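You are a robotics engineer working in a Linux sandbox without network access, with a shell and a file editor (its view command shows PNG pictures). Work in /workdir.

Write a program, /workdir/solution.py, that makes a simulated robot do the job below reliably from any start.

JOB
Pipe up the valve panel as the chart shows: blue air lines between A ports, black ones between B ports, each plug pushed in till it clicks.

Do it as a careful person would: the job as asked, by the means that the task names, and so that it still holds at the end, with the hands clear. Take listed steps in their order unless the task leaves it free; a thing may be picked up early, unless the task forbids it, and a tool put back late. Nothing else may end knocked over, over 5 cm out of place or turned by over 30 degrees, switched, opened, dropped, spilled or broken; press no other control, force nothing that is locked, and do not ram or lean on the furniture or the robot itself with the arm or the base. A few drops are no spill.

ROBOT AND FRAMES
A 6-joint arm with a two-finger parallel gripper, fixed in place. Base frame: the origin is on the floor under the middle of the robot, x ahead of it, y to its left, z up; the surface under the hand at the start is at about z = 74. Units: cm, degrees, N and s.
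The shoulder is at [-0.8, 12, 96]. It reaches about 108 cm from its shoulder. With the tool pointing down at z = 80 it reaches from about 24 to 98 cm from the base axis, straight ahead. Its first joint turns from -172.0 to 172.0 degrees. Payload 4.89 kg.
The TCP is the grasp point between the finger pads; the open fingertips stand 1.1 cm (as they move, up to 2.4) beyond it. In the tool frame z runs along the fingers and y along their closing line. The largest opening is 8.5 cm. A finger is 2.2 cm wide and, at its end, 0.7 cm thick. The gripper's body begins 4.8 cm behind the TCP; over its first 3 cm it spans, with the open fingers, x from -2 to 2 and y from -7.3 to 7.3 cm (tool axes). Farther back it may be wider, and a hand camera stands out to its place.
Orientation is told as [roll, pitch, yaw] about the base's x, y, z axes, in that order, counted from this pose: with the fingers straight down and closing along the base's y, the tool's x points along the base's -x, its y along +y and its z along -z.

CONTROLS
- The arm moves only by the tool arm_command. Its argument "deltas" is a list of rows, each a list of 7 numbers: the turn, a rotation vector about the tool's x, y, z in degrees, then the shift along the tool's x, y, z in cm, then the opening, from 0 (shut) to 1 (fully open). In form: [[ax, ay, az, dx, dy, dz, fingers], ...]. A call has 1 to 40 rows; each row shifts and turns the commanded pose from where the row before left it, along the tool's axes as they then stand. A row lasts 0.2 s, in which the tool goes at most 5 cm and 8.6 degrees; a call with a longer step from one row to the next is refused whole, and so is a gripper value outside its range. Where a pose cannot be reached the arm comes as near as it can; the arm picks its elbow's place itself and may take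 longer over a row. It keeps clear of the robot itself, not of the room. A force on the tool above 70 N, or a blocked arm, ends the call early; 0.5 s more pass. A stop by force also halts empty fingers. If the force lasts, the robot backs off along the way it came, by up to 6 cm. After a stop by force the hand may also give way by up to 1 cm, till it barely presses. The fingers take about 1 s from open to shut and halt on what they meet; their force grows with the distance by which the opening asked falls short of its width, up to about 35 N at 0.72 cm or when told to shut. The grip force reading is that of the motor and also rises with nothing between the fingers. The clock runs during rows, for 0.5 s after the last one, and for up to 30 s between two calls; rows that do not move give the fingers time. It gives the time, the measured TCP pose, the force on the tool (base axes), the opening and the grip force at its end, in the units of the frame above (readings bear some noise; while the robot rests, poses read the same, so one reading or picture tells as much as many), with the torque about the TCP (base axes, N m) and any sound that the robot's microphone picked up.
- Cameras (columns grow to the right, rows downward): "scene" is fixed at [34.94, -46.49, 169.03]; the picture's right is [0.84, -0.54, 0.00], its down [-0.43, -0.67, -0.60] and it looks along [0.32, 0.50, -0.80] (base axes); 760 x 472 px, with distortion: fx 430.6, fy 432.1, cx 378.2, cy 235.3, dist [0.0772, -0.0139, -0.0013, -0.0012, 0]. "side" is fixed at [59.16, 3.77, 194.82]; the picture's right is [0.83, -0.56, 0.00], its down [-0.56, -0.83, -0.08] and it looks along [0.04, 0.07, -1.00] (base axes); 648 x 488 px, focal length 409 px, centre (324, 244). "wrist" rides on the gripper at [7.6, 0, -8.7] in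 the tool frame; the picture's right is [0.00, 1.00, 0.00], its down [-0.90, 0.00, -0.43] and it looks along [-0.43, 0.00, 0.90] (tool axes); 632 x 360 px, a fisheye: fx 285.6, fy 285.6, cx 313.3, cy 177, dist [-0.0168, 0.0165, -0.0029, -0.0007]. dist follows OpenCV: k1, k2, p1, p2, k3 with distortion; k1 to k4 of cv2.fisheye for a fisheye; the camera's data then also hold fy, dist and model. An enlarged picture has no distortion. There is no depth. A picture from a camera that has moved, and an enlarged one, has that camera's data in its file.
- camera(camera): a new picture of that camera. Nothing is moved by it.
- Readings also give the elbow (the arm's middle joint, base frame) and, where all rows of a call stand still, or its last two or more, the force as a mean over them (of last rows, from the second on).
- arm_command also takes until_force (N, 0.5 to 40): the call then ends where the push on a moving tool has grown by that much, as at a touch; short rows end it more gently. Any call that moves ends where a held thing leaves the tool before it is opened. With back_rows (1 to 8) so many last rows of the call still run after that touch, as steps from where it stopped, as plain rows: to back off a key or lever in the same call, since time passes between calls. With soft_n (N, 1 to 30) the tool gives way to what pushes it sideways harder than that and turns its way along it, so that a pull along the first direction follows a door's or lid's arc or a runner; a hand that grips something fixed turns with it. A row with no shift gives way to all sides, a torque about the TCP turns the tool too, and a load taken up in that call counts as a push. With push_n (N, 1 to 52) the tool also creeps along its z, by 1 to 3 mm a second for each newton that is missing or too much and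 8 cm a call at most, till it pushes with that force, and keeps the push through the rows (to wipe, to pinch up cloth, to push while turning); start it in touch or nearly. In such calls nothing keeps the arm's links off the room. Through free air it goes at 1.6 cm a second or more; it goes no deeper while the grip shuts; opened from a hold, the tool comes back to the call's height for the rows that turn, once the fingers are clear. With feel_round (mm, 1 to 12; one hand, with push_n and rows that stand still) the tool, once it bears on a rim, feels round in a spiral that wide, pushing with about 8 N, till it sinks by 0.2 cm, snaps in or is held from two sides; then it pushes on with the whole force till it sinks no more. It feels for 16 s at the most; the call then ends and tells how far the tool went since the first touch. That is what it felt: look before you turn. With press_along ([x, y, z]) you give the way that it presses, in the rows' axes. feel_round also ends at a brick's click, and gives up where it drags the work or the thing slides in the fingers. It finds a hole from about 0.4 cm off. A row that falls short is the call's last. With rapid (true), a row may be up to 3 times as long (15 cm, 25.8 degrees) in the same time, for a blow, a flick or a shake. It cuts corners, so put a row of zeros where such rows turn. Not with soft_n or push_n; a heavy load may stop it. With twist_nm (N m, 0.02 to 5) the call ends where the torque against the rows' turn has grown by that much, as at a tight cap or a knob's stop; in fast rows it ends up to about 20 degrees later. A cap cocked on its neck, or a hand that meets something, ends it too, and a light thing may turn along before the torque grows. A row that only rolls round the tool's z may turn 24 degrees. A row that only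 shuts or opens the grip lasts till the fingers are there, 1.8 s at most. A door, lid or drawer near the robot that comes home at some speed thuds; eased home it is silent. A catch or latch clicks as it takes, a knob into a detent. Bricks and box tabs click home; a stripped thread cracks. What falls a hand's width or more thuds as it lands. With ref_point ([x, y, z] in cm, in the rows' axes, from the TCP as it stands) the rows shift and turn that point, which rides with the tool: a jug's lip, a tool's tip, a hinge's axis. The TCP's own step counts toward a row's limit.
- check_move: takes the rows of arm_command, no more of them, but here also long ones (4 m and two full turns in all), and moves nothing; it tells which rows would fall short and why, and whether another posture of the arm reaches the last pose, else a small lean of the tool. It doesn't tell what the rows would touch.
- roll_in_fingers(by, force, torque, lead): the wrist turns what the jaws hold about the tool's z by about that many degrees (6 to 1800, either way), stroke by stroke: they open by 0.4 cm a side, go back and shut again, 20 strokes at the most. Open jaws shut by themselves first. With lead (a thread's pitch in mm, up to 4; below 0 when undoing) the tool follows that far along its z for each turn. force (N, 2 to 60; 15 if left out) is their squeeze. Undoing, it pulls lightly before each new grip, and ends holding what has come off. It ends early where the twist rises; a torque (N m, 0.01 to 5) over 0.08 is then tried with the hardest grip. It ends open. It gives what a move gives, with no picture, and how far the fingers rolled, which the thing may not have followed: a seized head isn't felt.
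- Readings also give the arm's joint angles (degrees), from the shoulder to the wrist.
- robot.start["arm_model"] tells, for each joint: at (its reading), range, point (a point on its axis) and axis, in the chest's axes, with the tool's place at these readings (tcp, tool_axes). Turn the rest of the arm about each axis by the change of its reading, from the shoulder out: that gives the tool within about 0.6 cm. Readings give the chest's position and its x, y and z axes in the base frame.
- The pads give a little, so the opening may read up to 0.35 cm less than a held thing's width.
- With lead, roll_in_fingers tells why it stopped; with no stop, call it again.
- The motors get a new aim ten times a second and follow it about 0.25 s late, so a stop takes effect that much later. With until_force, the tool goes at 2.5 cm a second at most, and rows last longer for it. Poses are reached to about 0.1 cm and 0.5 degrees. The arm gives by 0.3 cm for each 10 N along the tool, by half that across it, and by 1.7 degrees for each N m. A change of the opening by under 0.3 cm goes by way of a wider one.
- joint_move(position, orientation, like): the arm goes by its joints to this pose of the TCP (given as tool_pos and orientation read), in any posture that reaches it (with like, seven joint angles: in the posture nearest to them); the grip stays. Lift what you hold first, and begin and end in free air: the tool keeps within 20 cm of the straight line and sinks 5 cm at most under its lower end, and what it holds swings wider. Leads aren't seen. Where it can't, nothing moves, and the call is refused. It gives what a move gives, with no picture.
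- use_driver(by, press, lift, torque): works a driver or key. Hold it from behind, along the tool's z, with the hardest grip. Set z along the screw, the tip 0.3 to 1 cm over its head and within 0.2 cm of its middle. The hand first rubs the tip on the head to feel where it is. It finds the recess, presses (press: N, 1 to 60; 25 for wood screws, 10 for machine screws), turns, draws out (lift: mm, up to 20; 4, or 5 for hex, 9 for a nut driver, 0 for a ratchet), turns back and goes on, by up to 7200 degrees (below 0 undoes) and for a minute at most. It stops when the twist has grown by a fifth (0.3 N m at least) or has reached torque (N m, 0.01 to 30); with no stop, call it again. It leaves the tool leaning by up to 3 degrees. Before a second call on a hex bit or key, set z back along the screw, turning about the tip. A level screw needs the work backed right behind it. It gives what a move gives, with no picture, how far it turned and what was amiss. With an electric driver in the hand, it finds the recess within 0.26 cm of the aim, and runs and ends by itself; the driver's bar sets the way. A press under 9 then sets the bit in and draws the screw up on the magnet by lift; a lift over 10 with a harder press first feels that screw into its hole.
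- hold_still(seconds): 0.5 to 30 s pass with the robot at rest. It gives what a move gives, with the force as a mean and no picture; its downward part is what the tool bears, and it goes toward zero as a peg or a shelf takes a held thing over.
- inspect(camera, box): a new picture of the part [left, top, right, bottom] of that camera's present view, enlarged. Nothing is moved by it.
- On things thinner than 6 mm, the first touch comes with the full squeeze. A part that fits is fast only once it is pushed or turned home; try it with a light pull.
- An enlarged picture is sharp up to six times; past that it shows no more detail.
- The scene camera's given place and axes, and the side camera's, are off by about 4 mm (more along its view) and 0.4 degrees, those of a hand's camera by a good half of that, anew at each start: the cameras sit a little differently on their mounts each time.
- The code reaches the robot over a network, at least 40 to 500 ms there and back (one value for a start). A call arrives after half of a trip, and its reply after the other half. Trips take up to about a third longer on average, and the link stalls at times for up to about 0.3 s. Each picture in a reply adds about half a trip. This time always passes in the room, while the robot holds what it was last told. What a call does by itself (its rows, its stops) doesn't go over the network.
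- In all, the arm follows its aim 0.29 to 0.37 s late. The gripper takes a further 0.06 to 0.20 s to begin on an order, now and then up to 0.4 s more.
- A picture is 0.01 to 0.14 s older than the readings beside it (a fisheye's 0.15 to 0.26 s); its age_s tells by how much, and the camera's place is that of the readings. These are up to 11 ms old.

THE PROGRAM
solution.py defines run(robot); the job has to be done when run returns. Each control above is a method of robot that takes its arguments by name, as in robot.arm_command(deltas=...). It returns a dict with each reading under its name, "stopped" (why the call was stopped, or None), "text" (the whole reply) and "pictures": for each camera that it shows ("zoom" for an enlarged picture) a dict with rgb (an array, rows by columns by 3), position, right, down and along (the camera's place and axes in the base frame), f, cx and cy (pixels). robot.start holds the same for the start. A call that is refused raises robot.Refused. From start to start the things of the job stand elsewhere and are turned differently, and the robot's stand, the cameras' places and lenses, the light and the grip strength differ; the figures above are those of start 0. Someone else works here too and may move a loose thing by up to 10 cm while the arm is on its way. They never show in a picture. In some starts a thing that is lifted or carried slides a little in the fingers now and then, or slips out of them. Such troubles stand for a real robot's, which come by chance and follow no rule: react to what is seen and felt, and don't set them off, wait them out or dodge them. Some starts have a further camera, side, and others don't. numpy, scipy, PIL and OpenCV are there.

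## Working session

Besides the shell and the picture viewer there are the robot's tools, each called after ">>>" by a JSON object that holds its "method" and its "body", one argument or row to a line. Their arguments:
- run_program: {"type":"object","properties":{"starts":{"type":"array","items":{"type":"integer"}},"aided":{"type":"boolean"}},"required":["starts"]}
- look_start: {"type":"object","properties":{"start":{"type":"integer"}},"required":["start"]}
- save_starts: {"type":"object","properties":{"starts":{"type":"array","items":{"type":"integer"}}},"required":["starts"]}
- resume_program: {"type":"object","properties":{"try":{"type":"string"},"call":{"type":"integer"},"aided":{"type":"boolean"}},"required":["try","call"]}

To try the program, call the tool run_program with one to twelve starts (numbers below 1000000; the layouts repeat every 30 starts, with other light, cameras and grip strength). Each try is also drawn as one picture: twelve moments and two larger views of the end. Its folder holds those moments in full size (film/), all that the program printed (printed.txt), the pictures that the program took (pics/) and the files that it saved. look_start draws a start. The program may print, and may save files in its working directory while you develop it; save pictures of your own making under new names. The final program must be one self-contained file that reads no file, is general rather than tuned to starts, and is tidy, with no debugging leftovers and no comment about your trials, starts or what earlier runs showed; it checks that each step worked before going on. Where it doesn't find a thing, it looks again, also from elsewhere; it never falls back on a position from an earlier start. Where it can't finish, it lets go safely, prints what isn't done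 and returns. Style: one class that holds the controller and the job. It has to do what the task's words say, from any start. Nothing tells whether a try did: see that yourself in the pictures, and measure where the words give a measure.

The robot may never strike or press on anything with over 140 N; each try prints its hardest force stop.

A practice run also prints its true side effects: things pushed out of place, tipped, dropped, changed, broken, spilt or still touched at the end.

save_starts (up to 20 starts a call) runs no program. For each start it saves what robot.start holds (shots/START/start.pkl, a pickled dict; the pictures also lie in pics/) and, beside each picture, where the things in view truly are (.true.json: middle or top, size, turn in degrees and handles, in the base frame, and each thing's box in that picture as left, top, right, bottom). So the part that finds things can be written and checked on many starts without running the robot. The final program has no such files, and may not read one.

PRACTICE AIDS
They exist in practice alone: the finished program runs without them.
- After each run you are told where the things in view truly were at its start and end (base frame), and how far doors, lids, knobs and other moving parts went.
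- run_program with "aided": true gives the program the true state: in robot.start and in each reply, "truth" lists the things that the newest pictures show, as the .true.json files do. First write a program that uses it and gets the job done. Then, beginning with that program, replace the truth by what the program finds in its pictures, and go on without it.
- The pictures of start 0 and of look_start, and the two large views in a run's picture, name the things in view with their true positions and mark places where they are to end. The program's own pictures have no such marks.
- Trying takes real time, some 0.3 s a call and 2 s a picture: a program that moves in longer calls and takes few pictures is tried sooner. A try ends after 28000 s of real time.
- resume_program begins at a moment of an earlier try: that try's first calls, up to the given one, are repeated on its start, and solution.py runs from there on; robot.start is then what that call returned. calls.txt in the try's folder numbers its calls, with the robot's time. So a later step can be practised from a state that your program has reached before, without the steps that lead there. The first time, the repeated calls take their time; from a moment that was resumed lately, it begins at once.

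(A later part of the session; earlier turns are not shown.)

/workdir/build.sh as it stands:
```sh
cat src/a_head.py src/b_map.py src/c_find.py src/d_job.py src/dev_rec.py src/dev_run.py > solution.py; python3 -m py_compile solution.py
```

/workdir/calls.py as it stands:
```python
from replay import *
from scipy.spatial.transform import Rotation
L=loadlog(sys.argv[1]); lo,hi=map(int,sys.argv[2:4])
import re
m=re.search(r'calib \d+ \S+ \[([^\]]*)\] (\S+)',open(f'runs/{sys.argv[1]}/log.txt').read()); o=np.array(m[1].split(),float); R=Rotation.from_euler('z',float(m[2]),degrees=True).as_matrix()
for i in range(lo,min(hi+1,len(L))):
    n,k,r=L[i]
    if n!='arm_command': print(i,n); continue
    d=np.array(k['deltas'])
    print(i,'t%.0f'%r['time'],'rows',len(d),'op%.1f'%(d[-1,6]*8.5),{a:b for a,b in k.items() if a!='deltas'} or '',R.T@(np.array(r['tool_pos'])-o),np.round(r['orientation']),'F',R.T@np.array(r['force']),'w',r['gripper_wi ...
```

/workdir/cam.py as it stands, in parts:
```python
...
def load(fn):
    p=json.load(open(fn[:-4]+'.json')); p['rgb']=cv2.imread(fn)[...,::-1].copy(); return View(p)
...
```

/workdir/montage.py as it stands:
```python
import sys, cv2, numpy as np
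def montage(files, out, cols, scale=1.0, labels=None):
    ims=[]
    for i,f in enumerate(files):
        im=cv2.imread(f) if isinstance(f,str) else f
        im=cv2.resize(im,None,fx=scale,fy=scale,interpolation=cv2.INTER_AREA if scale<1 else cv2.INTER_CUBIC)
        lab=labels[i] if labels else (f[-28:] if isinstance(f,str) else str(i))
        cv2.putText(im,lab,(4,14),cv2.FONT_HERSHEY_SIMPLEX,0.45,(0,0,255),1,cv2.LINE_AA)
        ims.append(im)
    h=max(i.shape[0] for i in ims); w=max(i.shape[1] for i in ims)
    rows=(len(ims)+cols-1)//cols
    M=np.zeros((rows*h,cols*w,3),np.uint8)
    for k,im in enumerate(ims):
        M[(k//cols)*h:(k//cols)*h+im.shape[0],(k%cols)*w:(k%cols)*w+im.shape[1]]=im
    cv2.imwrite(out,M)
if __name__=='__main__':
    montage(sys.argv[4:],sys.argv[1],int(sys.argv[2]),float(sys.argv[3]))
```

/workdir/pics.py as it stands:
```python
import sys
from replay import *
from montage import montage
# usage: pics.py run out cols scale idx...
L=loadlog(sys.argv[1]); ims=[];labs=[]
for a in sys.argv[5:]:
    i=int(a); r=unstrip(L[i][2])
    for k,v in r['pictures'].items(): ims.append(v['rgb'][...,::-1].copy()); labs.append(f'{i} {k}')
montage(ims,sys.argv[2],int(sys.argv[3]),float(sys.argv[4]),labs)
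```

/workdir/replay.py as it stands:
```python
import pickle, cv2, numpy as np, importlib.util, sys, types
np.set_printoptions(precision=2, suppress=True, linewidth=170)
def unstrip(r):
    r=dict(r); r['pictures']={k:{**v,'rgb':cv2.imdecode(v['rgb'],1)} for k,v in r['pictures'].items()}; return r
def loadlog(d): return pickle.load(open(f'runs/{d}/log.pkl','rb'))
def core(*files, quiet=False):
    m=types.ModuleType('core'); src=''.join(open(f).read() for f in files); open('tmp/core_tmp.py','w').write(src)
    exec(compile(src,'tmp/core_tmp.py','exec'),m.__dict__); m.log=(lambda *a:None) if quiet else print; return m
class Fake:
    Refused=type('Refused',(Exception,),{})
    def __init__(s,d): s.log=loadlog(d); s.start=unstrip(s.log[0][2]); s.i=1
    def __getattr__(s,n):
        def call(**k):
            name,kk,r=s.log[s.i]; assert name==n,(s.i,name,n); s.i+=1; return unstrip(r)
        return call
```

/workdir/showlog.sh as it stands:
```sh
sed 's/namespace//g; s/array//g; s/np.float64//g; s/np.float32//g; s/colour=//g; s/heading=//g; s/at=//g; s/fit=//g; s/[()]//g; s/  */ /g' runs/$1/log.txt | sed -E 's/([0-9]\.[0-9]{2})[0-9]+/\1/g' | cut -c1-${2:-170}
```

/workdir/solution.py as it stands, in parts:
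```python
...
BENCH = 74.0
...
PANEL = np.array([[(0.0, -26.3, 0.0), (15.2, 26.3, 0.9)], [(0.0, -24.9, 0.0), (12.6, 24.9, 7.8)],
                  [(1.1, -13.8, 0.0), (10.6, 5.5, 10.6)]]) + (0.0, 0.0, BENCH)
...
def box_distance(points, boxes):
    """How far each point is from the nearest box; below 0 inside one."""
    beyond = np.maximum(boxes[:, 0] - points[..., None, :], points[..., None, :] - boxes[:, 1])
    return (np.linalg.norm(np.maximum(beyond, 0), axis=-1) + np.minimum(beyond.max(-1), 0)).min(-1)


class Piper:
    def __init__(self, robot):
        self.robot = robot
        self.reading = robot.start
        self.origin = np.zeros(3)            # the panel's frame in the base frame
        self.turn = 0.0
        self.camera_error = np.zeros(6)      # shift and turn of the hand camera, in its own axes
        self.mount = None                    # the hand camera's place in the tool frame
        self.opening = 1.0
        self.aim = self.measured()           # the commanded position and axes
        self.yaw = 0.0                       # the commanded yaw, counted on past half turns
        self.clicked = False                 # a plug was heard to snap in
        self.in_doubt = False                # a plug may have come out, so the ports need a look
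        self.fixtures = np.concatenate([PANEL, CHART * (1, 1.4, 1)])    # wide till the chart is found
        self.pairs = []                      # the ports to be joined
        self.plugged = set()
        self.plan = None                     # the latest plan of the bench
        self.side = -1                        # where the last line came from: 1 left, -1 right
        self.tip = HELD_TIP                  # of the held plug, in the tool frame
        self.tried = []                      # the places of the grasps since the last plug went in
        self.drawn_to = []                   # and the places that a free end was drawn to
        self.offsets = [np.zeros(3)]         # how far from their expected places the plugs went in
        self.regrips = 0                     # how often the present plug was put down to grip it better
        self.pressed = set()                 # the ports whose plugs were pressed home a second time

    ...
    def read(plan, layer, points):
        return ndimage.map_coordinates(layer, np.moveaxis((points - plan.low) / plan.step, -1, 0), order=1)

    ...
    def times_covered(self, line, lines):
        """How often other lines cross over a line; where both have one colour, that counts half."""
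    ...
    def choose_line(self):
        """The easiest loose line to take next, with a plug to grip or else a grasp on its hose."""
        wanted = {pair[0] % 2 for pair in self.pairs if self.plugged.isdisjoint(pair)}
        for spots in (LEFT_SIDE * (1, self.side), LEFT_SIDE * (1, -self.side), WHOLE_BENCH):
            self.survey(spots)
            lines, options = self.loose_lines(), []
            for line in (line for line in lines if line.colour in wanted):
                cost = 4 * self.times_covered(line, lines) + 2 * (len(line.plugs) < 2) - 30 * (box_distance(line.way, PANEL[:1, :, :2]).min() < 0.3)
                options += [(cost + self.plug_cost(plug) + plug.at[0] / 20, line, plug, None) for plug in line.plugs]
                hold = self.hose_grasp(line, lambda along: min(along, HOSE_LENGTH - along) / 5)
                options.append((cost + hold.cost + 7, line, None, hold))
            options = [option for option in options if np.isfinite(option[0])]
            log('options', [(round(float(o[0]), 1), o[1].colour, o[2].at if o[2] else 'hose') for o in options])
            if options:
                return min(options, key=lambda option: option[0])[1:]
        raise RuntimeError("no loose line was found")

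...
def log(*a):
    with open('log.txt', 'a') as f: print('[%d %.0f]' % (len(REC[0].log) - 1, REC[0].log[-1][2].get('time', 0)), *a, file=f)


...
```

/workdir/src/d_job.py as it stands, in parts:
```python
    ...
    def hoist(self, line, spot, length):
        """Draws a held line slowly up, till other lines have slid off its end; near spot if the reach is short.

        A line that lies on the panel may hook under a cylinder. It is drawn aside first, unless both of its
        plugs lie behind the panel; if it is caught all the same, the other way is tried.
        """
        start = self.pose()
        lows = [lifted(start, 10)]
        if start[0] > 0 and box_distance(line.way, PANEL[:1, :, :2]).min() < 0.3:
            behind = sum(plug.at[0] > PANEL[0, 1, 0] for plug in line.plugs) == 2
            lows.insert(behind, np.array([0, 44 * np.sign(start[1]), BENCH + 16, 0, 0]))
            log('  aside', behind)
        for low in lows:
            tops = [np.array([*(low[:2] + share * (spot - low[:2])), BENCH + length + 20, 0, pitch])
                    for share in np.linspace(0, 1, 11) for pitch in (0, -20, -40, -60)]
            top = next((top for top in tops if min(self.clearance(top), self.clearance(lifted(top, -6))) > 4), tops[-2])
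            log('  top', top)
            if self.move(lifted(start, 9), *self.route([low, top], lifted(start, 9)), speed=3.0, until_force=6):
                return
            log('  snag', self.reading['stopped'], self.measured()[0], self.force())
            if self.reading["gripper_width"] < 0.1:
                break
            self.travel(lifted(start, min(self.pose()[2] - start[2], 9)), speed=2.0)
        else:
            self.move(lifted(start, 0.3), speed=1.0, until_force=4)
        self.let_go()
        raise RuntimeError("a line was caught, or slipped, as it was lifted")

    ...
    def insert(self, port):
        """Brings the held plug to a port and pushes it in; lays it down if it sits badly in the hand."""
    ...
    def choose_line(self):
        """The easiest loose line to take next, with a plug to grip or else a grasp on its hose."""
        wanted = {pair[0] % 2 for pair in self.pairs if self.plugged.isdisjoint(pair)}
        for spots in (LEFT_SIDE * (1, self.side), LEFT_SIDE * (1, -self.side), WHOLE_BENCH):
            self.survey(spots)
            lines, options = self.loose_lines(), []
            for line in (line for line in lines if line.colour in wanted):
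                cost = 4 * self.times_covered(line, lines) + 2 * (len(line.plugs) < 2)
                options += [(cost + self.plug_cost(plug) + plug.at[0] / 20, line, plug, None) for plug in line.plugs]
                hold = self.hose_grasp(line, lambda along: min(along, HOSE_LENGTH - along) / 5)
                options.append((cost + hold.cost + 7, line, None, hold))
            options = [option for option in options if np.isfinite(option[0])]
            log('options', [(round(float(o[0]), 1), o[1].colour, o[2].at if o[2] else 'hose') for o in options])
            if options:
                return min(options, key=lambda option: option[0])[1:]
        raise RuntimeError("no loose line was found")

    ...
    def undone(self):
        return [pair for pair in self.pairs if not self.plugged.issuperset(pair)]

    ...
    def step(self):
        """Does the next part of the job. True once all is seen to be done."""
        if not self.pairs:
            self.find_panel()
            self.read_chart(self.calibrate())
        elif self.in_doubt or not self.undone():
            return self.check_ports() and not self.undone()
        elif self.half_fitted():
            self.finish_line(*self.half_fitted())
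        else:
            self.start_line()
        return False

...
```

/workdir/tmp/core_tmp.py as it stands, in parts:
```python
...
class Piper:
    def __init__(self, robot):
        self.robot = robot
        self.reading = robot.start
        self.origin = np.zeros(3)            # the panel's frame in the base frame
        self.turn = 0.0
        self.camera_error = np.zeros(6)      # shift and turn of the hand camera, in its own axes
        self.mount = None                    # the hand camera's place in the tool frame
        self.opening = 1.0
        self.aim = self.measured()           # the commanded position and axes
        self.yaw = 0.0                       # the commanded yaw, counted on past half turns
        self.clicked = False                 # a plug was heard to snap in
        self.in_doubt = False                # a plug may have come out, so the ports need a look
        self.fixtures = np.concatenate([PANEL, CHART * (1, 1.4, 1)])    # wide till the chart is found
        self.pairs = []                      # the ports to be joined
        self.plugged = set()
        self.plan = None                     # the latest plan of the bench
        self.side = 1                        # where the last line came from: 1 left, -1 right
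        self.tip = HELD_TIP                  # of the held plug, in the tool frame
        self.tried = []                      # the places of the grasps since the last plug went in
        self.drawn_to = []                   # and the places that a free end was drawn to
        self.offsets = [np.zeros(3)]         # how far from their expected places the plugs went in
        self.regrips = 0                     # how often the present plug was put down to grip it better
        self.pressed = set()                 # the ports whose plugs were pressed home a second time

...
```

>>> {"method": "run_program", "body": {
  "starts": [91,85]
}}

```text
start 91: the program ran to its end; ended at 222 s after 88 calls; force stops 0; side effects: none; picture: runs/023_start91/film.png
truly, at the start (base frame, cm): blue air line middle [64.8, 47.2, 74.2]; blue air plug middle [79.5, 50.1, 74.6], turned -83.0 degrees; blue air plug middle [73.4, 45.9, 74.6], turned -83.0 degrees; black air line middle [51.0, 43.4, 74.2]; black air plug middle [65.8, 41.3, 74.6], turned -102.0 degrees; black air plug middle [58.6, 39.5, 74.6], turned -104.0 degrees; blue air line middle [61.3, 29.6, 74.2]; blue air plug middle [75.2, 35.3, 74.6], turned -73.0 degrees; blue air plug middle [70.0, 30.1, 74.6], turned -73.0 degrees; black air line middle [76.0, -18.5, 77.9]; black air plug middle [87.8, -20.4, 74.6], turned -88.0 degrees; black air plug middle [81.4, -24.2, 74.6], turned -88.0 degrees; blue air line middle [61.2, -35.8, 74.2]; blue air plug middle [76.2, -37.0, 74.6], turned -100.0 degrees; blue air plug middle [69.2, -39.3, 74.6], turned -100.0 degrees; black air line middle [66.0, -41.2, 74.2]
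truly, at the end (base frame, cm): blue air line middle [64.8, 47.2, 74.2]; blue air plug middle [79.5, 50.1, 74.6], turned -83.0 degrees; blue air plug middle [73.4, 45.9, 74.6], turned -83.0 degrees; black air line middle [51.0, 43.4, 74.2]; black air plug middle [65.8, 41.3, 74.6], turned -102.0 degrees; black air plug middle [58.6, 39.5, 74.6], turned -104.0 degrees; blue air line middle [61.3, 29.6, 74.2]; blue air plug middle [75.2, 35.3, 74.6], turned -73.0 degrees; blue air plug middle [70.0, 30.1, 74.6], turned -73.0 degrees; black air line middle [52.0, -0.6, 75.7]; black air plug middle [61.5, -13.8, 77.6], turned 90.0 degrees; black air plug middle [61.5, 10.7, 77.6], turned -90.0 degrees; blue air line middle [61.2, -35.8, 74.2]; blue air plug middle [76.2, -37.0, 74.6], turned -100.0 degrees; blue air plug middle [69.2, -39.3, 74.6], turned -100.0 degrees; black air line middle [66.0, -41.2, 74.2]
All six air lines are plugged in as the chart shows.

start 85: the program ran to its end; ended at 203 s after 83 calls; force stops 0; side effects: none; picture: runs/023_start85/film.png
truly, at the start (base frame, cm): blue air line middle [55.5, 62.0, 74.2]; blue air plug middle [70.4, 60.7, 74.6], turned -100.0 degrees; blue air plug middle [63.4, 58.4, 74.6], turned -100.0 degrees; black air line middle [72.3, 41.2, 74.7]; black air plug middle [85.5, 44.2, 74.6], turned -63.0 degrees; black air plug middle [81.2, 38.1, 74.6], turned -63.0 degrees; blue air line middle [60.9, 48.7, 74.2]; blue air plug middle [75.1, 43.9, 74.6], turned -114.0 degrees; blue air plug middle [67.7, 43.4, 74.6], turned -114.0 degrees; black air line middle [72.9, -17.1, 74.7]; black air plug middle [87.7, -15.7, 74.6], turned -92.0 degrees; black air plug middle [81.1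, -18.9, 74.6], turned -93.0 degrees; blue air line middle [62.9, -25.9, 74.2]; blue air plug middle [77.9, -25.5, 74.6], turned -94.0 degrees; blue air plug middle [71.1, -28.5, 74.6], turned -94.0 degrees; black air line middle [51.4, -31.7, 74.2]
truly, at the end (base frame, cm): blue air line middle [55.5, 62.0, 74.2]; blue air plug middle [70.4, 60.7, 74.6], turned -100.0 degrees; blue air plug middle [63.4, 58.4, 74.6], turned -100.0 degrees; black air line middle [72.3, 41.2, 74.7]; black air plug middle [85.5, 44.2, 74.6], turned -63.0 degrees; black air plug middle [81.2, 38.1, 74.6], turned -63.0 degrees; blue air line middle [60.9, 48.7, 74.2]; blue air plug middle [75.1, 43.9, 74.6], turned -114.0 degrees; blue air plug middle [67.7, 43.4, 74.6], turned -114.0 degrees; black air line middle [52.0, 8.4, 76.5]; black air plug middle [61.5, -3.8, 77.6], turned 90.0 degrees; black air plug middle [61.5, 20.7, 77.6], turned -90.0 degrees; blue air line middle [62.9, -25.9, 74.2]; blue air plug middle [77.9, -25.5, 74.6], turned -94.0 degrees; blue air plug middle [71.1, -28.5, 74.6], turned -94.0 degrees; black air line middle [51.4, -31.7, 74.2]
All six air lines are plugged in as the chart shows.
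```

```bash
cd /workdir; for r in 023_start91 023_start85; do sh showlog.sh $r 200 | grep -v -E 'clutter|trace|options|pin |chart|calib|match|fit'; done
```

```text
[22 42] bench 0.06
[32 0] line 3, 9 3 [-4.81, 1, 9, [-18. , 12.2], -6.81, -1, 3, [-18. , -15.3]]
[34 0] pick 1, [ 18.9 , -24.19], 1.0, 0.95, hose=[], shape=0, 2, dtype=float64 [ 18.2 -24.2 76.54 1. -0. ]
[42 93] shut 1.4 [ 18.22 -24.23 76.56] [-0.11 0.18 0.24]
[42 93] aside False
[42 93] top [ 18.23 -24.16 137.9 0. -40. ]
[45 134] laid [-18. -15.3] [-12.7 -15.3 115.9 0. 0. ] 1.4
[47 0] hold -0.63 0.08
[51 144] pre 3 [-1.79 10.7 79.51 0. 0. ] [-3.46 10.76 79.49] 1.4
[52 149] push True [-1.69 10.67 79.53] [-1.3 0.7 -0.8] True
[53 151] pull [-1.73 10.66 79.51] [ 7.33 -1.52 -3.14]
[54 152] press [-1.7 10.67 79.54] [-8.11 -3.29 -0.2 ]
[61 0] mate 3 [[-9.76, -8.26], -75.0, 0.90]
[61 0] costs 0.49 0.43
[63 0] pick 1, [-9.71, -8.17], -74.0, 0.97, hose=[], shape=0, 2, dtype=float64 [ -9.91 -7.5 76.54 -74. -0. ]
[71 187] shut 1.24 [-9.83 -7.56 76.55] [-0.11 0.14 -0.09]
[74 0] hold 0.64 0.22
[78 200] pre 9 [ -1.71 -13.83 79.51 0. 0. ] [ -3.4 -13.87 79.53] 1.2
[79 204] push True [ -1.73 -13.84 79.42] [-3.4 -1.4 -0.8] True
[80 206] pull [ -1.76 -13.84 79.39] [ 6.23 -3.12 -4.07]
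[81 208] press [ -1.73 -13.84 79.42] [-7.89 -2.68 -0.58]
[86 0] port 3 0.91 -0.02
[88 0] port 9 0.93 0.01
[22 39] bench 0.00
[32 0] line 3, 9 3 [-4.81, 1, 9, [-18. , 12.2], -6.81, -1, 3, [-18. , -15.3]]
[34 0] pick 1, [ 18.63, -28.89], -3.0, 0.92, hose=[], shape=0, 2, dtype=float64 [ 17.93 -28.85 76.54 -3. -0. ]
[41 86] shut 1.41 [ 17.95 -28.9 76.53] [ 0.14 -0.12 -0.02]
[41 86] aside False
[41 86] top [ 17.91 -28.78 137.9 0. -40. ]
[44 127] laid [-18. -15.3] [-12.7 -15.3 115.9 0. 0. ] 1.41
[46 0] hold -3.55e-15 0.0
[49 134] pre 3 [-1.79 10.7 79.47 0. 0. ] [-3.5 10.72 79.47] 1.41
[50 139] push True [-1.66 10.66 79.53] [-0.8 -1.5 -1.2] True
[51 141] pull [-1.69 10.66 79.5 ] [ 7.54 1.2 -4.23]
[52 142] press [-1.66 10.66 79.53] [-9.65 0.63 -0.19]
[59 0] mate 3 [[-18.88, -13.35], -85.0, 0.94]
[59 0] costs 0.28 0.83
[61 0] pick 1, [-18.89, -13.4 ], -85.0, 0.99, hose=[], shape=0, 2, dtype=float64 [-18.95 -12.71 76.54 -85. -0. ]
[68 173] shut 1.41 [-18.96 -12.76 76.5 ] [-0.3 -0.13 -0.16]
[71 0] hold -0.63 0.14
[73 183] pre 9 [ -1.74 -13.84 79.49 0. 0. ] [ -3.41 -13.84 79.53] 1.41
[74 187] push True [ -1.74 -13.83 79.51] [-1.4 -0.7 -0.5] True
[75 189] pull [ -1.77 -13.84 79.48] [ 7.86 -2.16 -2.46]
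[76 190] press [ -1.74 -13.83 79.51] [-9.78 -2.92 1.86]
[81 0] port 3 0.85 -0.06
[83 0] port 9 0.84 -0.10
```

```bash
cd /workdir; python3 - <<'E'
def sub(fn,a,b):
    s=open(fn).read(); assert s.count(a)==1,(fn,a,s.count(a)); open(fn,'w').write(s.replace(a,b))
D='src/d_job.py'
sub(D,'''        A line that lies on the panel may hook under a cylinder. It is drawn aside first, unless both of its
        plugs lie behind the panel; if it is caught all the same, the other way is tried.
''','''        A line that lies on the panel is drawn aside first, lest its plug hook under a cylinder; if it is caught
        that way, it is lifted where it lies.
''')
sub(D,'''            behind = sum(plug.at[0] > PANEL[0, 1, 0] for plug in line.plugs) == 2
            lows.insert(behind, np.array([0, 44 * np.sign(start[1]), BENCH + 16, 0, 0]))
            log('  aside', behind)
''','''            lows.insert(0, np.array([0, 44 * np.sign(start[1]), BENCH + 16, 0, 0]))
            log('  aside')
''')
E
cat > exp.sh <<'E2'
sh build.sh; python3 - <<'E'
def sub(fn,a,b):
    s=open(fn).read(); assert s.count(a)==1,(fn,a,s.count(a)); open(fn,'w').write(s.replace(a,b))
S='solution.py'
sub(S,"self.side = 1                        #","self.side = -1                        #")
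sub(S,"cost = 4 * self.times_covered(line, lines) + 2 * (len(line.plugs) < 2)","cost = 4 * self.times_covered(line, lines) + 2 * (len(line.plugs) < 2) - 30 * (box_distance(line.way, PANEL[:1, :, :2]).min() < 0.3)")
sub(S,"        elif self.in_doubt or not self.undone():","        elif len(self.plugged) >= 1 or len(self.tried) > 2:\n            return True\n        elif self.in_doubt or not self.undone():")
sub(S,"            log('  snag',","            self.robot.inspect(camera='scene', box=[200,60,620,400]); self.robot.camera(camera='wrist')\n            log('  snag',")
E
E2
sh exp.sh; python3 pics.py 017_start85 tmp/m.png 3 0.7 $(grep -E 'options' runs/017_start85/log.txt | awk -F'[][ ]' '$2>290 && $2<430 {printf "%s ", $2}')
```

```text
(no output)
```

View /workdir/tmp/m.png

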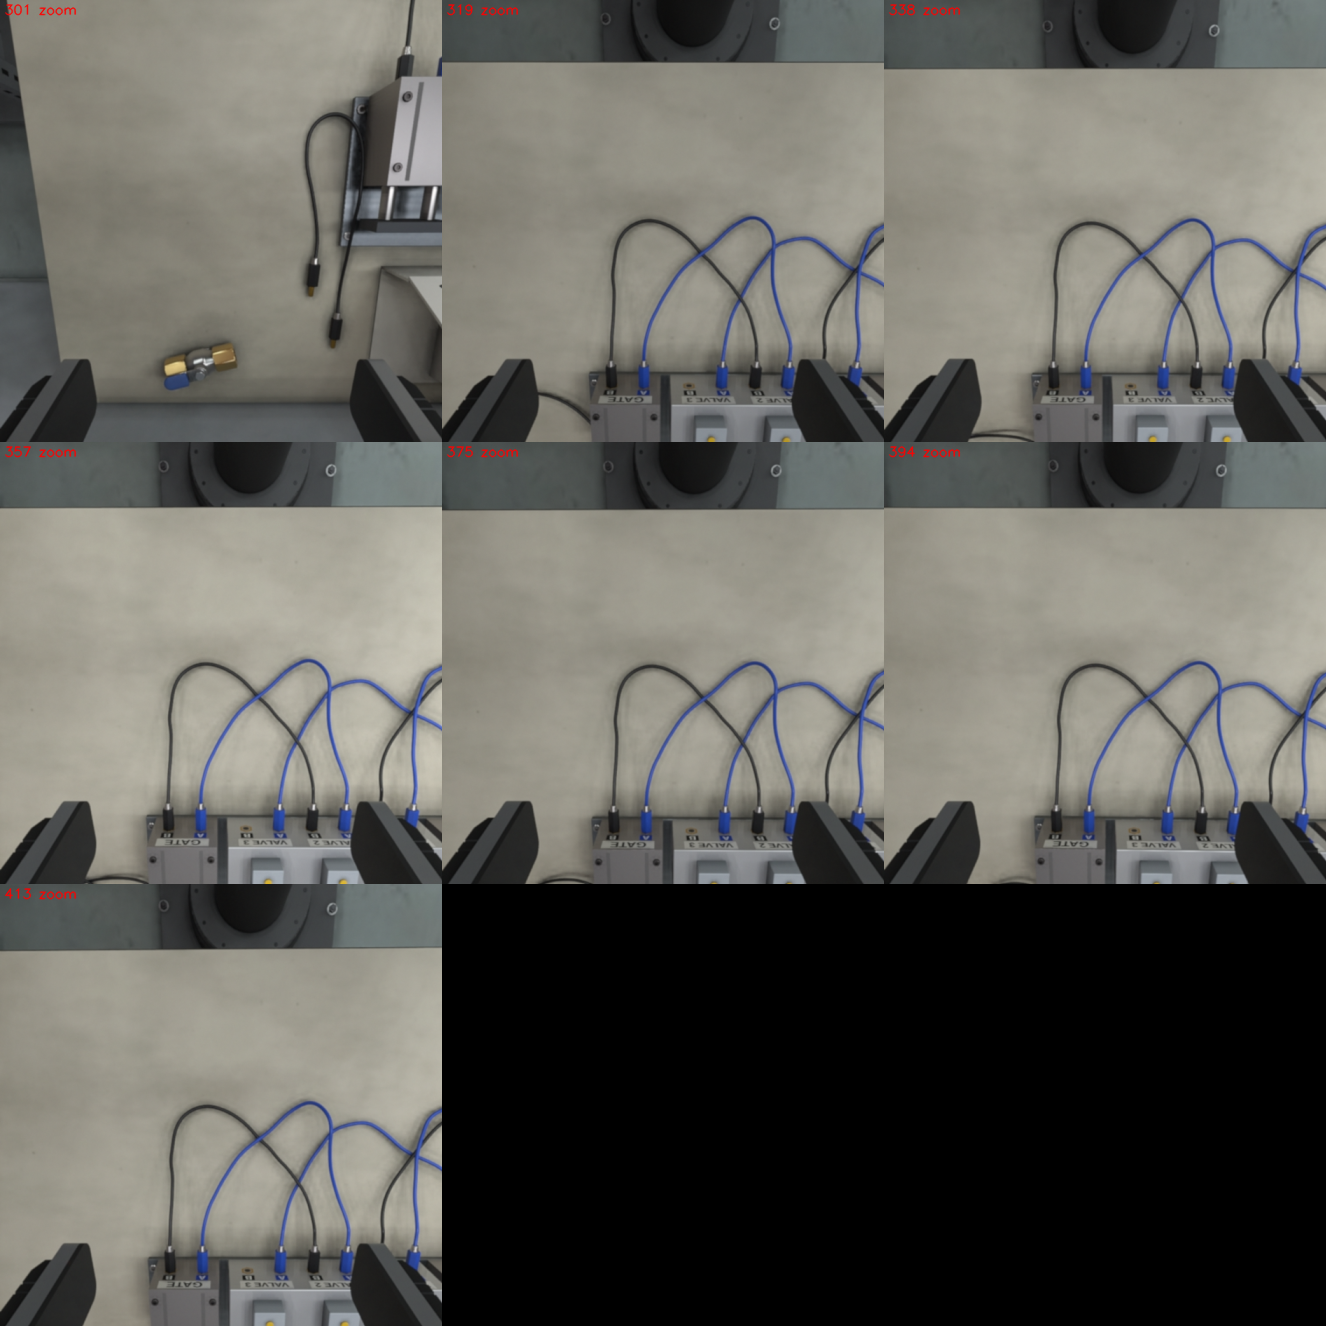

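>>> {"method": "run_program", "body": {
  "starts": [91,1,31]
}}

```text
start 91: the program ran to its end; ended at 258 s after 86 calls; force stops 0; side effects: none; picture: runs/024_start91/film.png
truly, at the start (base frame, cm): blue air line middle [64.8, 47.2, 74.2]; blue air plug middle [79.5, 50.1, 74.6], turned -83.0 degrees; blue air plug middle [73.4, 45.9, 74.6], turned -83.0 degrees; black air line middle [51.0, 43.4, 74.2]; black air plug middle [65.8, 41.3, 74.6], turned -102.0 degrees; black air plug middle [58.6, 39.5, 74.6], turned -104.0 degrees; blue air line middle [61.3, 29.6, 74.2]; blue air plug middle [75.2, 35.3, 74.6], turned -73.0 degrees; blue air plug middle [70.0, 30.1, 74.6], turned -73.0 degrees; black air line middle [76.0, -18.5, 77.9]; black air plug middle [87.8, -20.4, 74.6], turned -88.0 degrees; black air plug middle [81.4, -24.2, 74.6], turned -88.0 degrees; blue air line middle [61.2, -35.8, 74.2]; blue air plug middle [76.2, -37.0, 74.6], turned -100.0 degrees; blue air plug middle [69.2, -39.3, 74.6], turned -100.0 degrees; black air line middle [66.0, -41.2, 74.2]
truly, at the end (base frame, cm): blue air line middle [64.8, 47.2, 74.2]; blue air plug middle [79.5, 50.1, 74.6], turned -83.0 degrees; blue air plug middle [73.4, 45.9, 74.6], turned -83.0 degrees; black air line middle [51.0, 43.4, 74.2]; black air plug middle [65.8, 41.3, 74.6], turned -102.0 degrees; black air plug middle [58.6, 39.5, 74.6], turned -104.0 degrees; blue air line middle [61.3, 29.6, 74.2]; blue air plug middle [75.2, 35.3, 74.6], turned -73.0 degrees; blue air plug middle [70.0, 30.1, 74.6], turned -73.0 degrees; black air line middle [51.4, 8.6, 75.4]; black air plug middle [55.9, -6.7, 74.6], turned 6.0 degrees; black air plug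 middle [61.5, 10.7, 77.6], turned -89.0 degrees; blue air line middle [61.2, -35.9, 74.2]; blue air plug middle [76.2, -37.0, 74.6], turned -100.0 degrees; blue air plug middle [69.2, -39.3, 74.6], turned -97.0 degrees; black air line middle [65.9, -41.3, 74.2]
Setback: a line was caught, or slipped, as it was lifted.
All six air lines are plugged in as the chart shows.

start 1: the program ran to its end; ended at 240 s after 84 calls; force stops 0; side effects: none; picture: runs/024_start1/film.png
truly, at the start (base frame, cm): blue air line middle [64.8, 47.2, 74.2]; blue air plug middle [79.5, 50.1, 74.6], turned -83.0 degrees; blue air plug middle [73.4, 45.9, 74.6], turned -83.0 degrees; black air line middle [51.0, 43.4, 74.2]; black air plug middle [65.8, 41.3, 74.6], turned -102.0 degrees; black air plug middle [58.6, 39.5, 74.6], turned -104.0 degrees; blue air line middle [61.3, 29.6, 74.2]; blue air plug middle [75.2, 35.3, 74.6], turned -73.0 degrees; blue air plug middle [70.0, 30.1, 74.6], turned -73.0 degrees; black air line middle [76.0, -18.5, 77.9]; black air plug middle [87.8, -20.4, 74.6], turned -88.0 degrees; black air plug middle [81.4, -24.2, 74.6], turned -88.0 degrees; blue air line middle [61.2, -35.8, 74.2]; blue air plug middle [76.2, -37.0, 74.6], turned -100.0 degrees; blue air plug middle [69.2, -39.3, 74.6], turned -100.0 degrees; black air line middle [66.0, -41.2, 74.2]
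truly, at the end (base frame, cm): blue air line middle [64.8, 47.2, 74.2]; blue air plug middle [79.5, 50.1, 74.6], turned -83.0 degrees; blue air plug middle [73.4, 45.9, 74.6], turned -83.0 degrees; black air line middle [51.0, 43.4, 74.2]; black air plug middle [65.8, 41.3, 74.6], turned -102.0 degrees; black air plug middle [58.6, 39.5, 74.6], turned -104.0 degrees; blue air line middle [61.3, 29.6, 74.2]; blue air plug middle [75.2, 35.3, 74.6], turned -73.0 degrees; blue air plug middle [70.0, 30.1, 74.6], turned -73.0 degrees; black air line middle [49.8, 8.8, 75.2]; black air plug middle [56.7, -2.5, 74.6], turned 32.0 degrees; black air plug middle [61.5, 10.7, 77.7], turned -91.0 degrees; blue air line middle [61.2, -36.2, 74.2]; blue air plug middle [76.2, -37.0, 74.6], turned -97.0 degrees; blue air plug middle [69.2, -39.3, 74.6], turned -100.0 degrees; black air line middle [65.9, -41.3, 74.2]
Setback: a line was caught, or slipped, as it was lifted.
All six air lines are plugged in as the chart shows.

start 31: the program ran to its end; ended at 221 s after 81 calls; force stops 0; side effects: none; picture: runs/024_start31/film.png
truly, at the start (base frame, cm): blue air line middle [64.8, 47.2, 74.2]; blue air plug middle [79.5, 50.1, 74.6], turned -83.0 degrees; blue air plug middle [73.4, 45.9, 74.6], turned -83.0 degrees; black air line middle [51.0, 43.4, 74.2]; black air plug middle [65.8, 41.3, 74.6], turned -102.0 degrees; black air plug middle [58.6, 39.5, 74.6], turned -104.0 degrees; blue air line middle [61.3, 29.6, 74.2]; blue air plug middle [75.2, 35.3, 74.6], turned -73.0 degrees; blue air plug middle [70.0, 30.1, 74.6], turned -73.0 degrees; black air line middle [76.0, -18.5, 77.9]; black air plug middle [87.8, -20.4, 74.6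], turned -88.0 degrees; black air plug middle [81.4, -24.2, 74.6], turned -88.0 degrees; blue air line middle [61.2, -35.8, 74.2]; blue air plug middle [76.2, -37.0, 74.6], turned -100.0 degrees; blue air plug middle [69.2, -39.3, 74.6], turned -100.0 degrees; black air line middle [66.0, -41.2, 74.2]
truly, at the end (base frame, cm): blue air line middle [64.8, 47.2, 74.2]; blue air plug middle [79.5, 50.1, 74.6], turned -83.0 degrees; blue air plug middle [73.4, 45.9, 74.6], turned -83.0 degrees; black air line middle [51.0, 43.4, 74.2]; black air plug middle [65.8, 41.3, 74.6], turned -102.0 degrees; black air plug middle [58.6, 39.5, 74.6], turned -104.0 degrees; blue air line middle [61.3, 29.6, 74.2]; blue air plug middle [75.2, 35.3, 74.6], turned -73.0 degrees; black air line middle [50.4, 9.0, 75.4]; black air plug middle [51.9, -6.9, 74.6], turned -8.0 degrees; black air plug middle [61.5, 10.7, 77.6], turned -90.0 degrees; blue air line middle [61.2, -36.3, 74.2]; blue air plug middle [76.2, -37.0, 74.6], turned -93.0 degrees; blue air plug middle [69.2, -39.3, 74.6], turned -100.0 degrees; black air line middle [66.0, -41.2, 74.2]; black air plug middle [80.9, -42.4, 74.6], turned -105.0 degrees
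Setback: a line was caught, or slipped, as it was lifted.
All six air lines are plugged in as the chart shows.
```

```bash
cd /workdir; for r in 024_start91 024_start1 024_start31; do sh showlog.sh $r 260 | grep -v -E 'clutter|trace|options|pin |chart|calib|match|fit|bench|hold|pre |push|pull|press' | sed 's/stopped in row/row/; s/the force on the tool changed by as much as was asked; the commanded pose now lies on the row.s line, as far along as the tool got//'; done; python3 calls.py 024_start91 40 56 | cut -c1-150
```

```text
[32 0] line 3, 9 3 [-4.81, 1, 9, [-18. , 12.2], -6.81, -1, 3, [-18. , -15.3]]
[34 0] pick 1, [ 18.95, -24.18], 1.0, 0.95, hose=[], shape=0, 2, dtype=float64 [ 18.25 -24.19 76.54 1. -0. ]
[41 92] shut 1.42 [ 18.23 -24.25 76.45] [ 0.14 0.05 -0.07]
[41 92] aside
[41 92] top [ 0. -44. 137.9 0. -40. ]
[44 0] snag row 14:  [ 0.45 -43.4 89.7 ] [ 1.79 4.2 -0.9 ]
[45 114] top [ 18.24 -24.14 137.9 0. -40. ]
[48 0] snag row 12:  [ 18.24 -23.88 113.23] [-1.1 -0.3 -4.1]
[52 140] TROUBLE a line was caught, or slipped, as it was lifted
[61 0] line 3, 9 3 [-4.81, 1, 9, [-18. , 12.2], -6.81, -1, 3, [-18. , -15.3]]
[63 0] pick 1, [ 18.84, -24.5 ], 20.0, 0.92, hose=[], shape=0, 2, dtype=float64 [ 18.18 -24.74 76.54 20. -0. ]
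[71 185] shut 1.4 [ 18.13 -24.73 76.54] [-0.08 0.13 0.13]
[71 185] aside
[71 185] top [ 0. -44. 137.9 0. -40. ]
[74 235] laid [-18. -15.3] [-12.7 -15.3 115.9 0. 0. ] 1.4
[32 0] line 3, 9 3 [-4.81, 1, 9, [-18. , 12.2], -6.81, -1, 3, [-18. , -15.3]]
[34 0] pick 1, [ 18.91, -24.24], 1.0, 0.92, hose=[], shape=0, 2, dtype=float64 [ 18.21 -24.25 76.54 1. -0. ]
[39 80] shut 1.42 [ 18.25 -24.29 76.48] [-0.13 -0.03 0.16]
[39 80] aside
[39 80] top [ 0. -44. 137.9 0. -40. ]
[42 0] snag row 14:  [ 0.07 -43.85 91.61] [ 1.7 4.3 -2.2]
[43 101] top [ 18.21 -24.25 137.9 0. -40. ]
[46 0] snag row 13:  [ 18.2 -24.08 114.16] [-0.1 0. -1.3]
[50 127] TROUBLE a line was caught, or slipped, as it was lifted
[59 0] line 3, 9 3 [-4.81, 1, 9, [-18. , 12.2], -6.81, -1, 3, [-18. , -15.3]]
[61 0] pick 1, [ 19.07, -24.24], 32.0, 0.88, hose=[], shape=0, 2, dtype=float64 [ 18.48 -24.61 76.54 32. -0. ]
[68 166] shut 1.4 [ 18.53 -24.71 76.55] [ 0.09 -0.08 0.12]
[68 166] aside
[68 166] top [ 0. -44. 137.9 0. -40. ]
[71 215] laid [-18. -15.3] [-12.7 -15.3 115.9 0. 0. ] 1.21
[79 232] feel True [-1.59 10.78 79.39] [-8.63 0.26 0.52]
[32 0] line 3, 9 3 [-4.81, 1, 9, [-18. , 12.2], -6.81, -1, 3, [-18. , -15.3]]
[34 0] pick 1, [ 18.93, -24.13], 1.0, 0.95, hose=[], shape=0, 2, dtype=float64 [ 18.23 -24.14 76.54 1. -0. ]
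[40 76] shut 1.42 [ 18.26 -24.1 76.55] [0.28 0.16 0.18]
[40 76] aside
[40 76] top [ 0. -44. 137.9 0. -40. ]
[43 0] snag row 14:  [ 0.43 -43.55 89.87] [ 0.9 1.7 -1.8]
[44 96] top [ 18.19 -24.1 137.9 0. -40. ]
[47 0] snag row 13:  [ 18.11 -23.9 114.49] [-0.5 -0. -0.4]
[51 120] TROUBLE a line was caught, or slipped, as it was lifted
[60 0] line 3, 9 3 [-4.81, 1, 9, [-18. , 12.2], -6.81, -1, 3, [-18. , -15.3]]
[62 0] pick 1, [ 19.07, -24.03], 20.0, 0.94, hose=[], shape=0, 2, dtype=float64 [ 18.41 -24.27 76.54 20. -0. ]
[69 157] shut 1.4 [ 18.42 -24.25 76.54] [-0.16 -0.08 0.13]
[69 157] aside
[69 157] top [ 0. -44. 137.9 0. -40. ]
[72 206] laid [-18. -15.3] [-12.7 -15.3 115.9 0. 0. ] 1.4
40 inspect
41 t92 rows 2 op0.0  [ 18.23 -24.26  76.45] [ 0. -0.  1.] F [-0.4  0.2 -1.2] w 1.42 g 21.0  
42 t108 rows 29 op0.0 {'until_force': 6} [  0.45 -43.4   89.7 ] [ 0. -0. -0.] F [ 1.79  4.2  -0.9 ] w 1.42 g 21.0  stopped in row 14: the force on the
43 inspect
44 camera
45 t114 rows 17 op0.0  [ 18.04 -24.15  85.42] [-0.  0.  1.] F [-0.4  0.3  0.6] w 1.42 g 20.7  
46 t126 rows 20 op0.0 {'until_force': 6} [ 18.24 -23.89 113.23] [  0. -21.   0.] F [-1.1 -0.3 -4.1] w 1.42 g 21.0  stopped in row 12: the force on the
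47 inspect
48 camera
49 t132 rows 17 op0.0  [ 18.13 -24.5   85.89] [-0. -0.  1.] F [-0.4 -0.7 -0.5] w 1.42 g 20.6  
50 t137 rows 9 op0.0 {'until_force': 4} [ 18.13 -24.57  77.04] [-0. -0.  1.] F [-0.   0.4 -1.1] w 1.42 g 20.8  
51 t138 rows 2 op2.7  [ 18.13 -24.57  77.04] [-0. -0.  1.] F [ 0.8 -0.5  0.5] w 2.75 g 0.0  
52 t140 rows 4 op2.7  [ 18.24 -24.48  87.03] [-0. -0.  1.] F [0.8 0.2 0. ] w 2.75 g 0.1  
53 t142 rows 1 op2.7 {'until_force': 20} [ 18.18 -24.42  88.08] [-0. -0.  1.] F [-0.1  1.1 -0.7] w 2.75 g 0.0  
54 t145 rows 12 op8.5  [ 12.95 -40.13 106.83] [-0.  4.  0.] F [-0.6 -0.2  0. ] w 8.5 g 0.1  
55 inspect
56 t149 rows 12 op8.5  [-12.61 -44.22 106.59] [0. 8. 0.] F [ 0.3 -0.3 -0.1] w 8.5 g 0.0  
```

```bash
cd /workdir; python3 pics.py 024_start91 tmp/m.png 2 1.2 43 44 47 48 55 63
```

```text
(no output)
```

View /workdir/tmp/m.png

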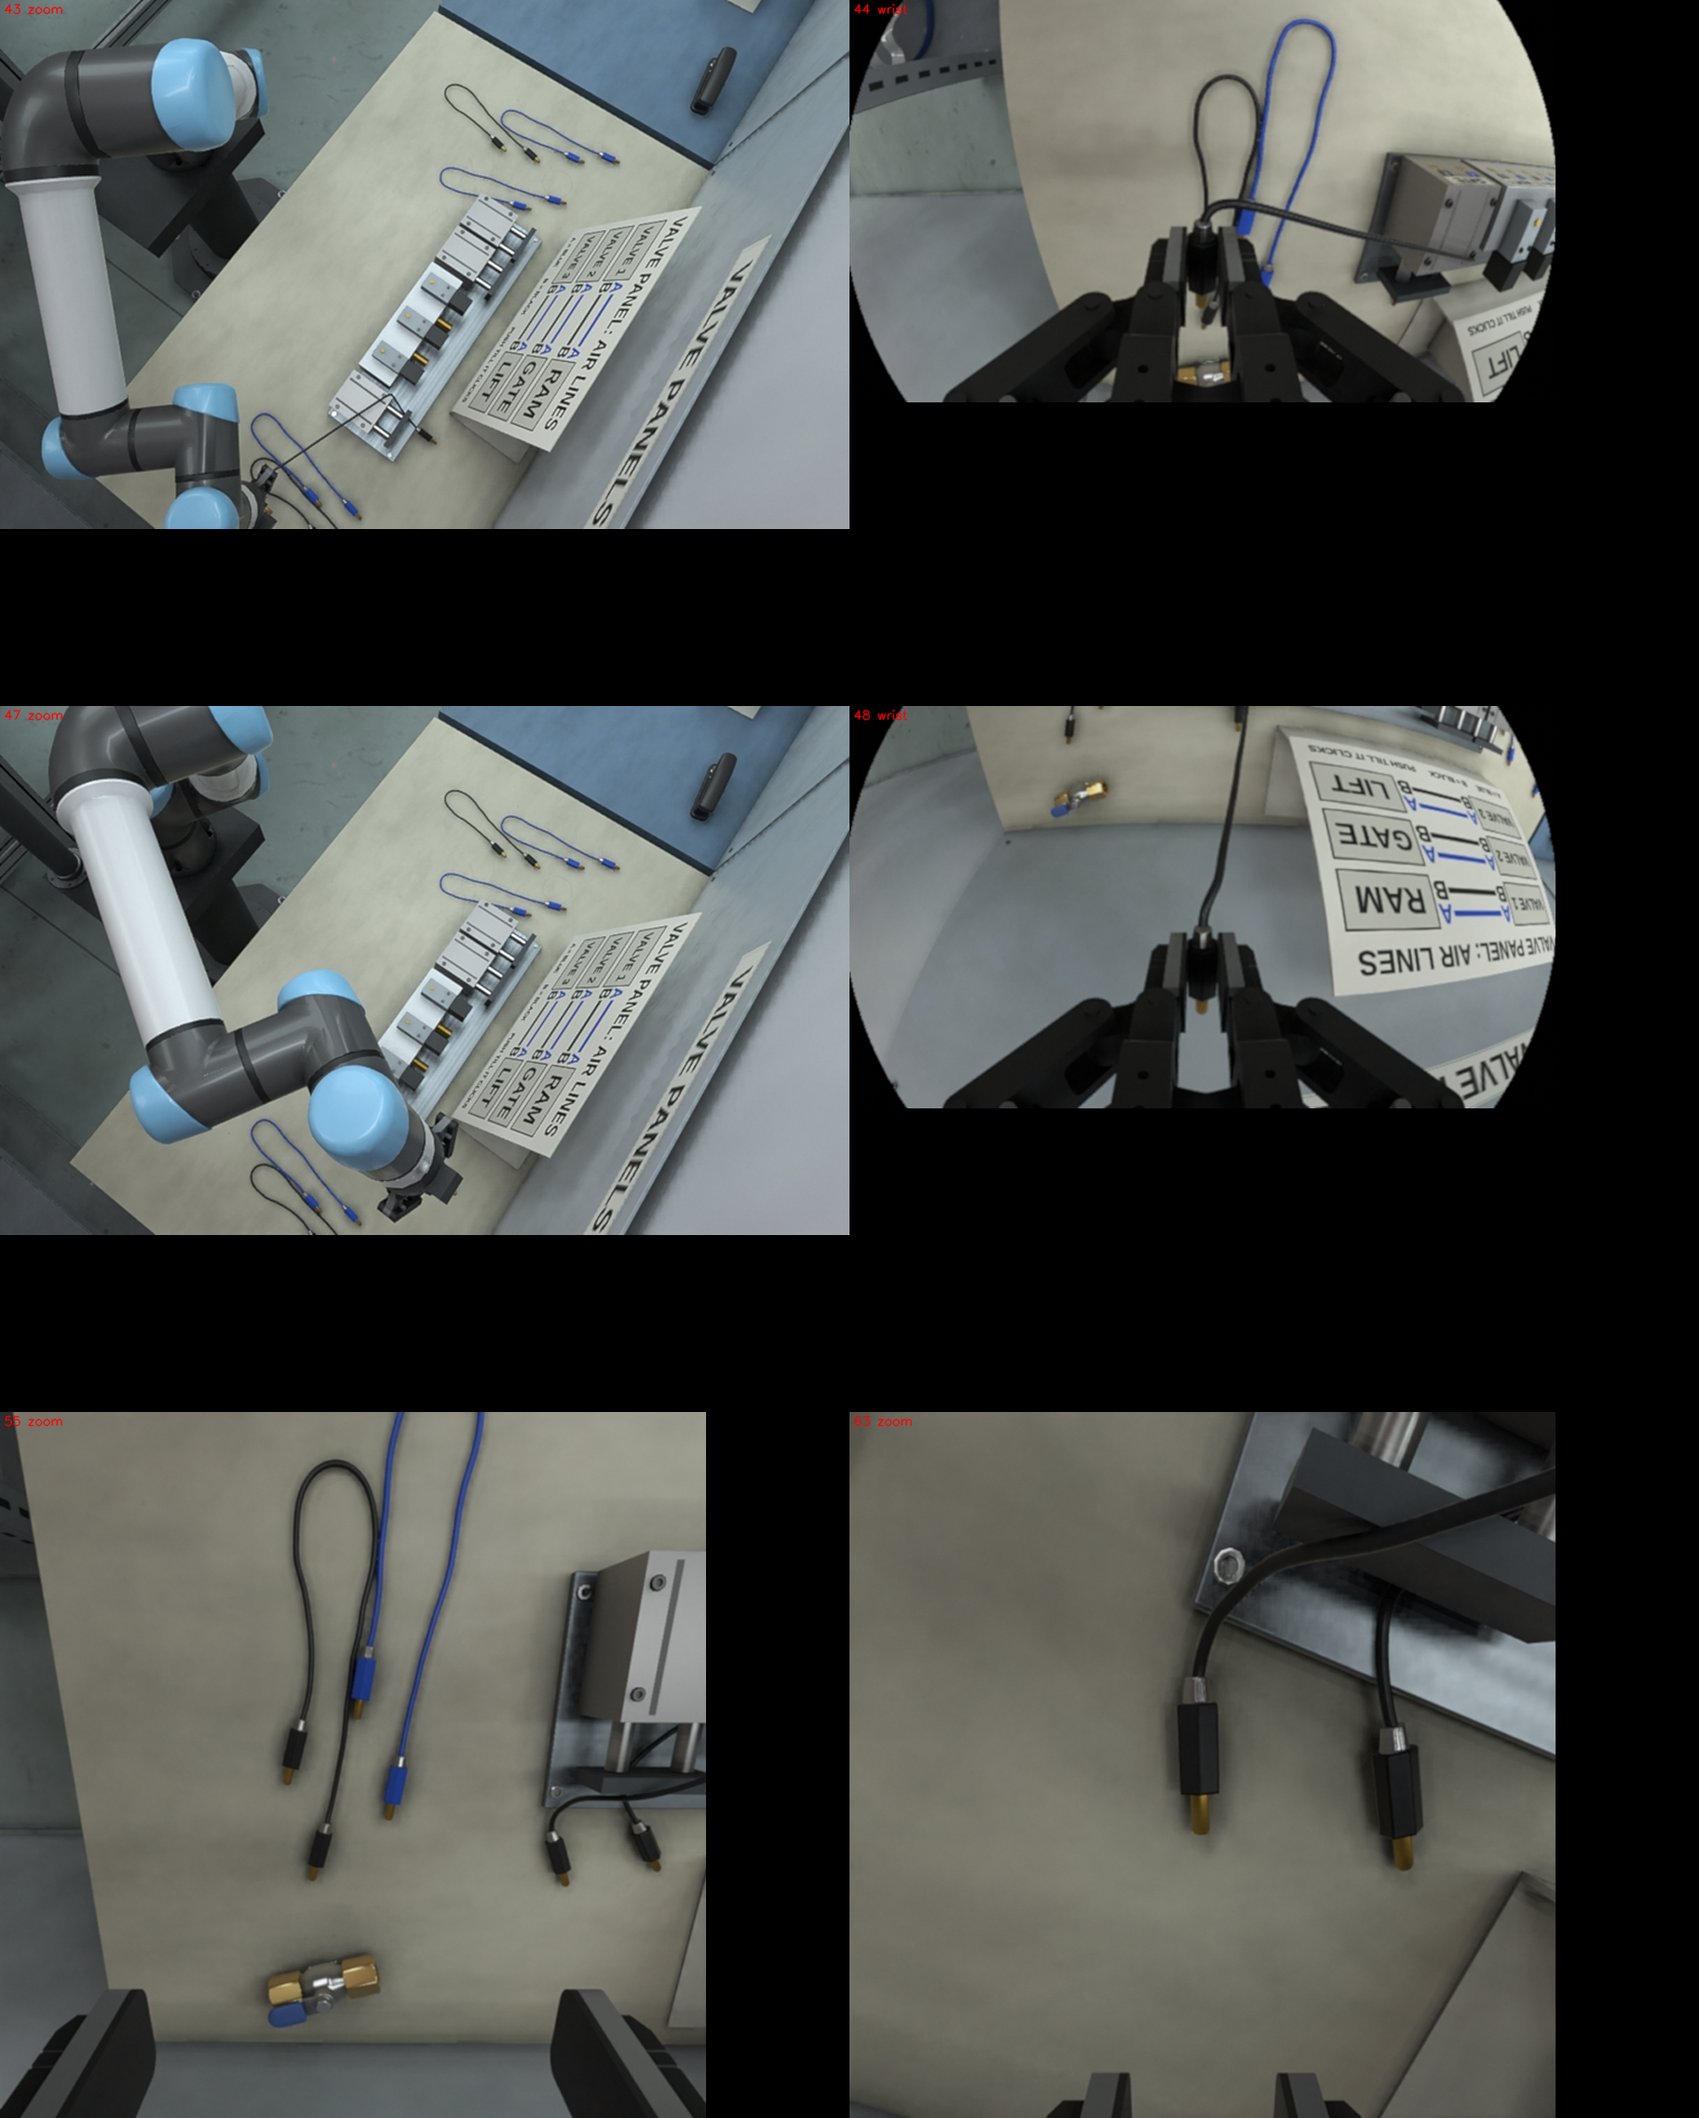

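```bash
cd /workdir; ls shots | tr '\n' ' '; python3 - <<'E'
import json,glob
f=sorted(glob.glob('shots/1/pics/*.true.json'))
print(f); print(json.dumps(json.load(open(f[0])))[:1500])
E
```

```text
0 1 10 11 12 13 14 15 16 17 18 19 2 20 21 22 23 24 25 26 27 28 29 3 4 5 6 7 8 9 ['shots/1/pics/000_scene.true.json', 'shots/1/pics/000_side.true.json', 'shots/1/pics/000_wrist.true.json']
{"time_s": 0.0, "things": [{"name": "blue air line", "centre": [64.8, 47.2, 74.2], "corners": [[77.3, 49.8, 74.6], [56.0, 47.6, 74.2], [56.7, 44.3, 74.2], [77.3, 49.8, 74.6]], "top_z": 74.6, "box": [206, 353, 311, 398]}, {"name": "blue air plug", "centre": [79.5, 50.1, 74.6], "size": [1.4, 1.2, 4.6], "yaw": -83.0, "tilt": 90, "foot_top_z": [74.0, 75.2], "box": [187, 347, 208, 359]}, {"name": "blue air plug", "centre": [73.4, 45.9, 74.6], "size": [1.4, 1.2, 4.6], "yaw": -83.0, "tilt": 90, "foot_top_z": [74.0, 75.2], "box": [226, 345, 247, 357]}, {"name": "black air line", "centre": [51.0, 43.4, 74.2], "corners": [[43.2, 46.5, 74.2], [42.4, 43.6, 74.2], [63.6, 41.8, 74.6], [63.6, 41.8, 74.6]], "top_z": 74.6, "box": [288, 356, 378, 424]}, {"name": "black air plug", "centre": [65.8, 41.3, 74.6], "size": [1.4, 1.2, 4.6], "yaw": -102.0, "tilt": 90, "foot_top_z": [74.0, 75.2], "box": [274, 344, 291, 359]}, {"name": "black air plug", "centre": [58.6, 39.5, 74.6], "size": [1.4, 1.2, 4.6], "yaw": -104.0, "tilt": 90, "foot_top_z": [74.0, 75.2], "box": [308, 352, 326, 368]}, {"name": "blue air line", "centre": [61.3, 29.6, 74.2], "corners": [[73.1, 34.7, 74.6], [52.6, 28.3, 74.2], [53.9, 25.2, 74.2], [73.1, 34.7, 74.6]], "top_z": 74.6, "box": [275, 311, 381, 340]}, {"name": "blue air plug", "centre": [75.2, 35.3, 74.6], "size": [1.4, 1.2, 4.6], "yaw": -73.0, "tilt": 90, "foot_top_z": [74.0, 75.2], "box":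 [254, 311, 276, 320]}, {"name": "blue air plug", "centre": [70.0, 30.1, 74.6], "size
```

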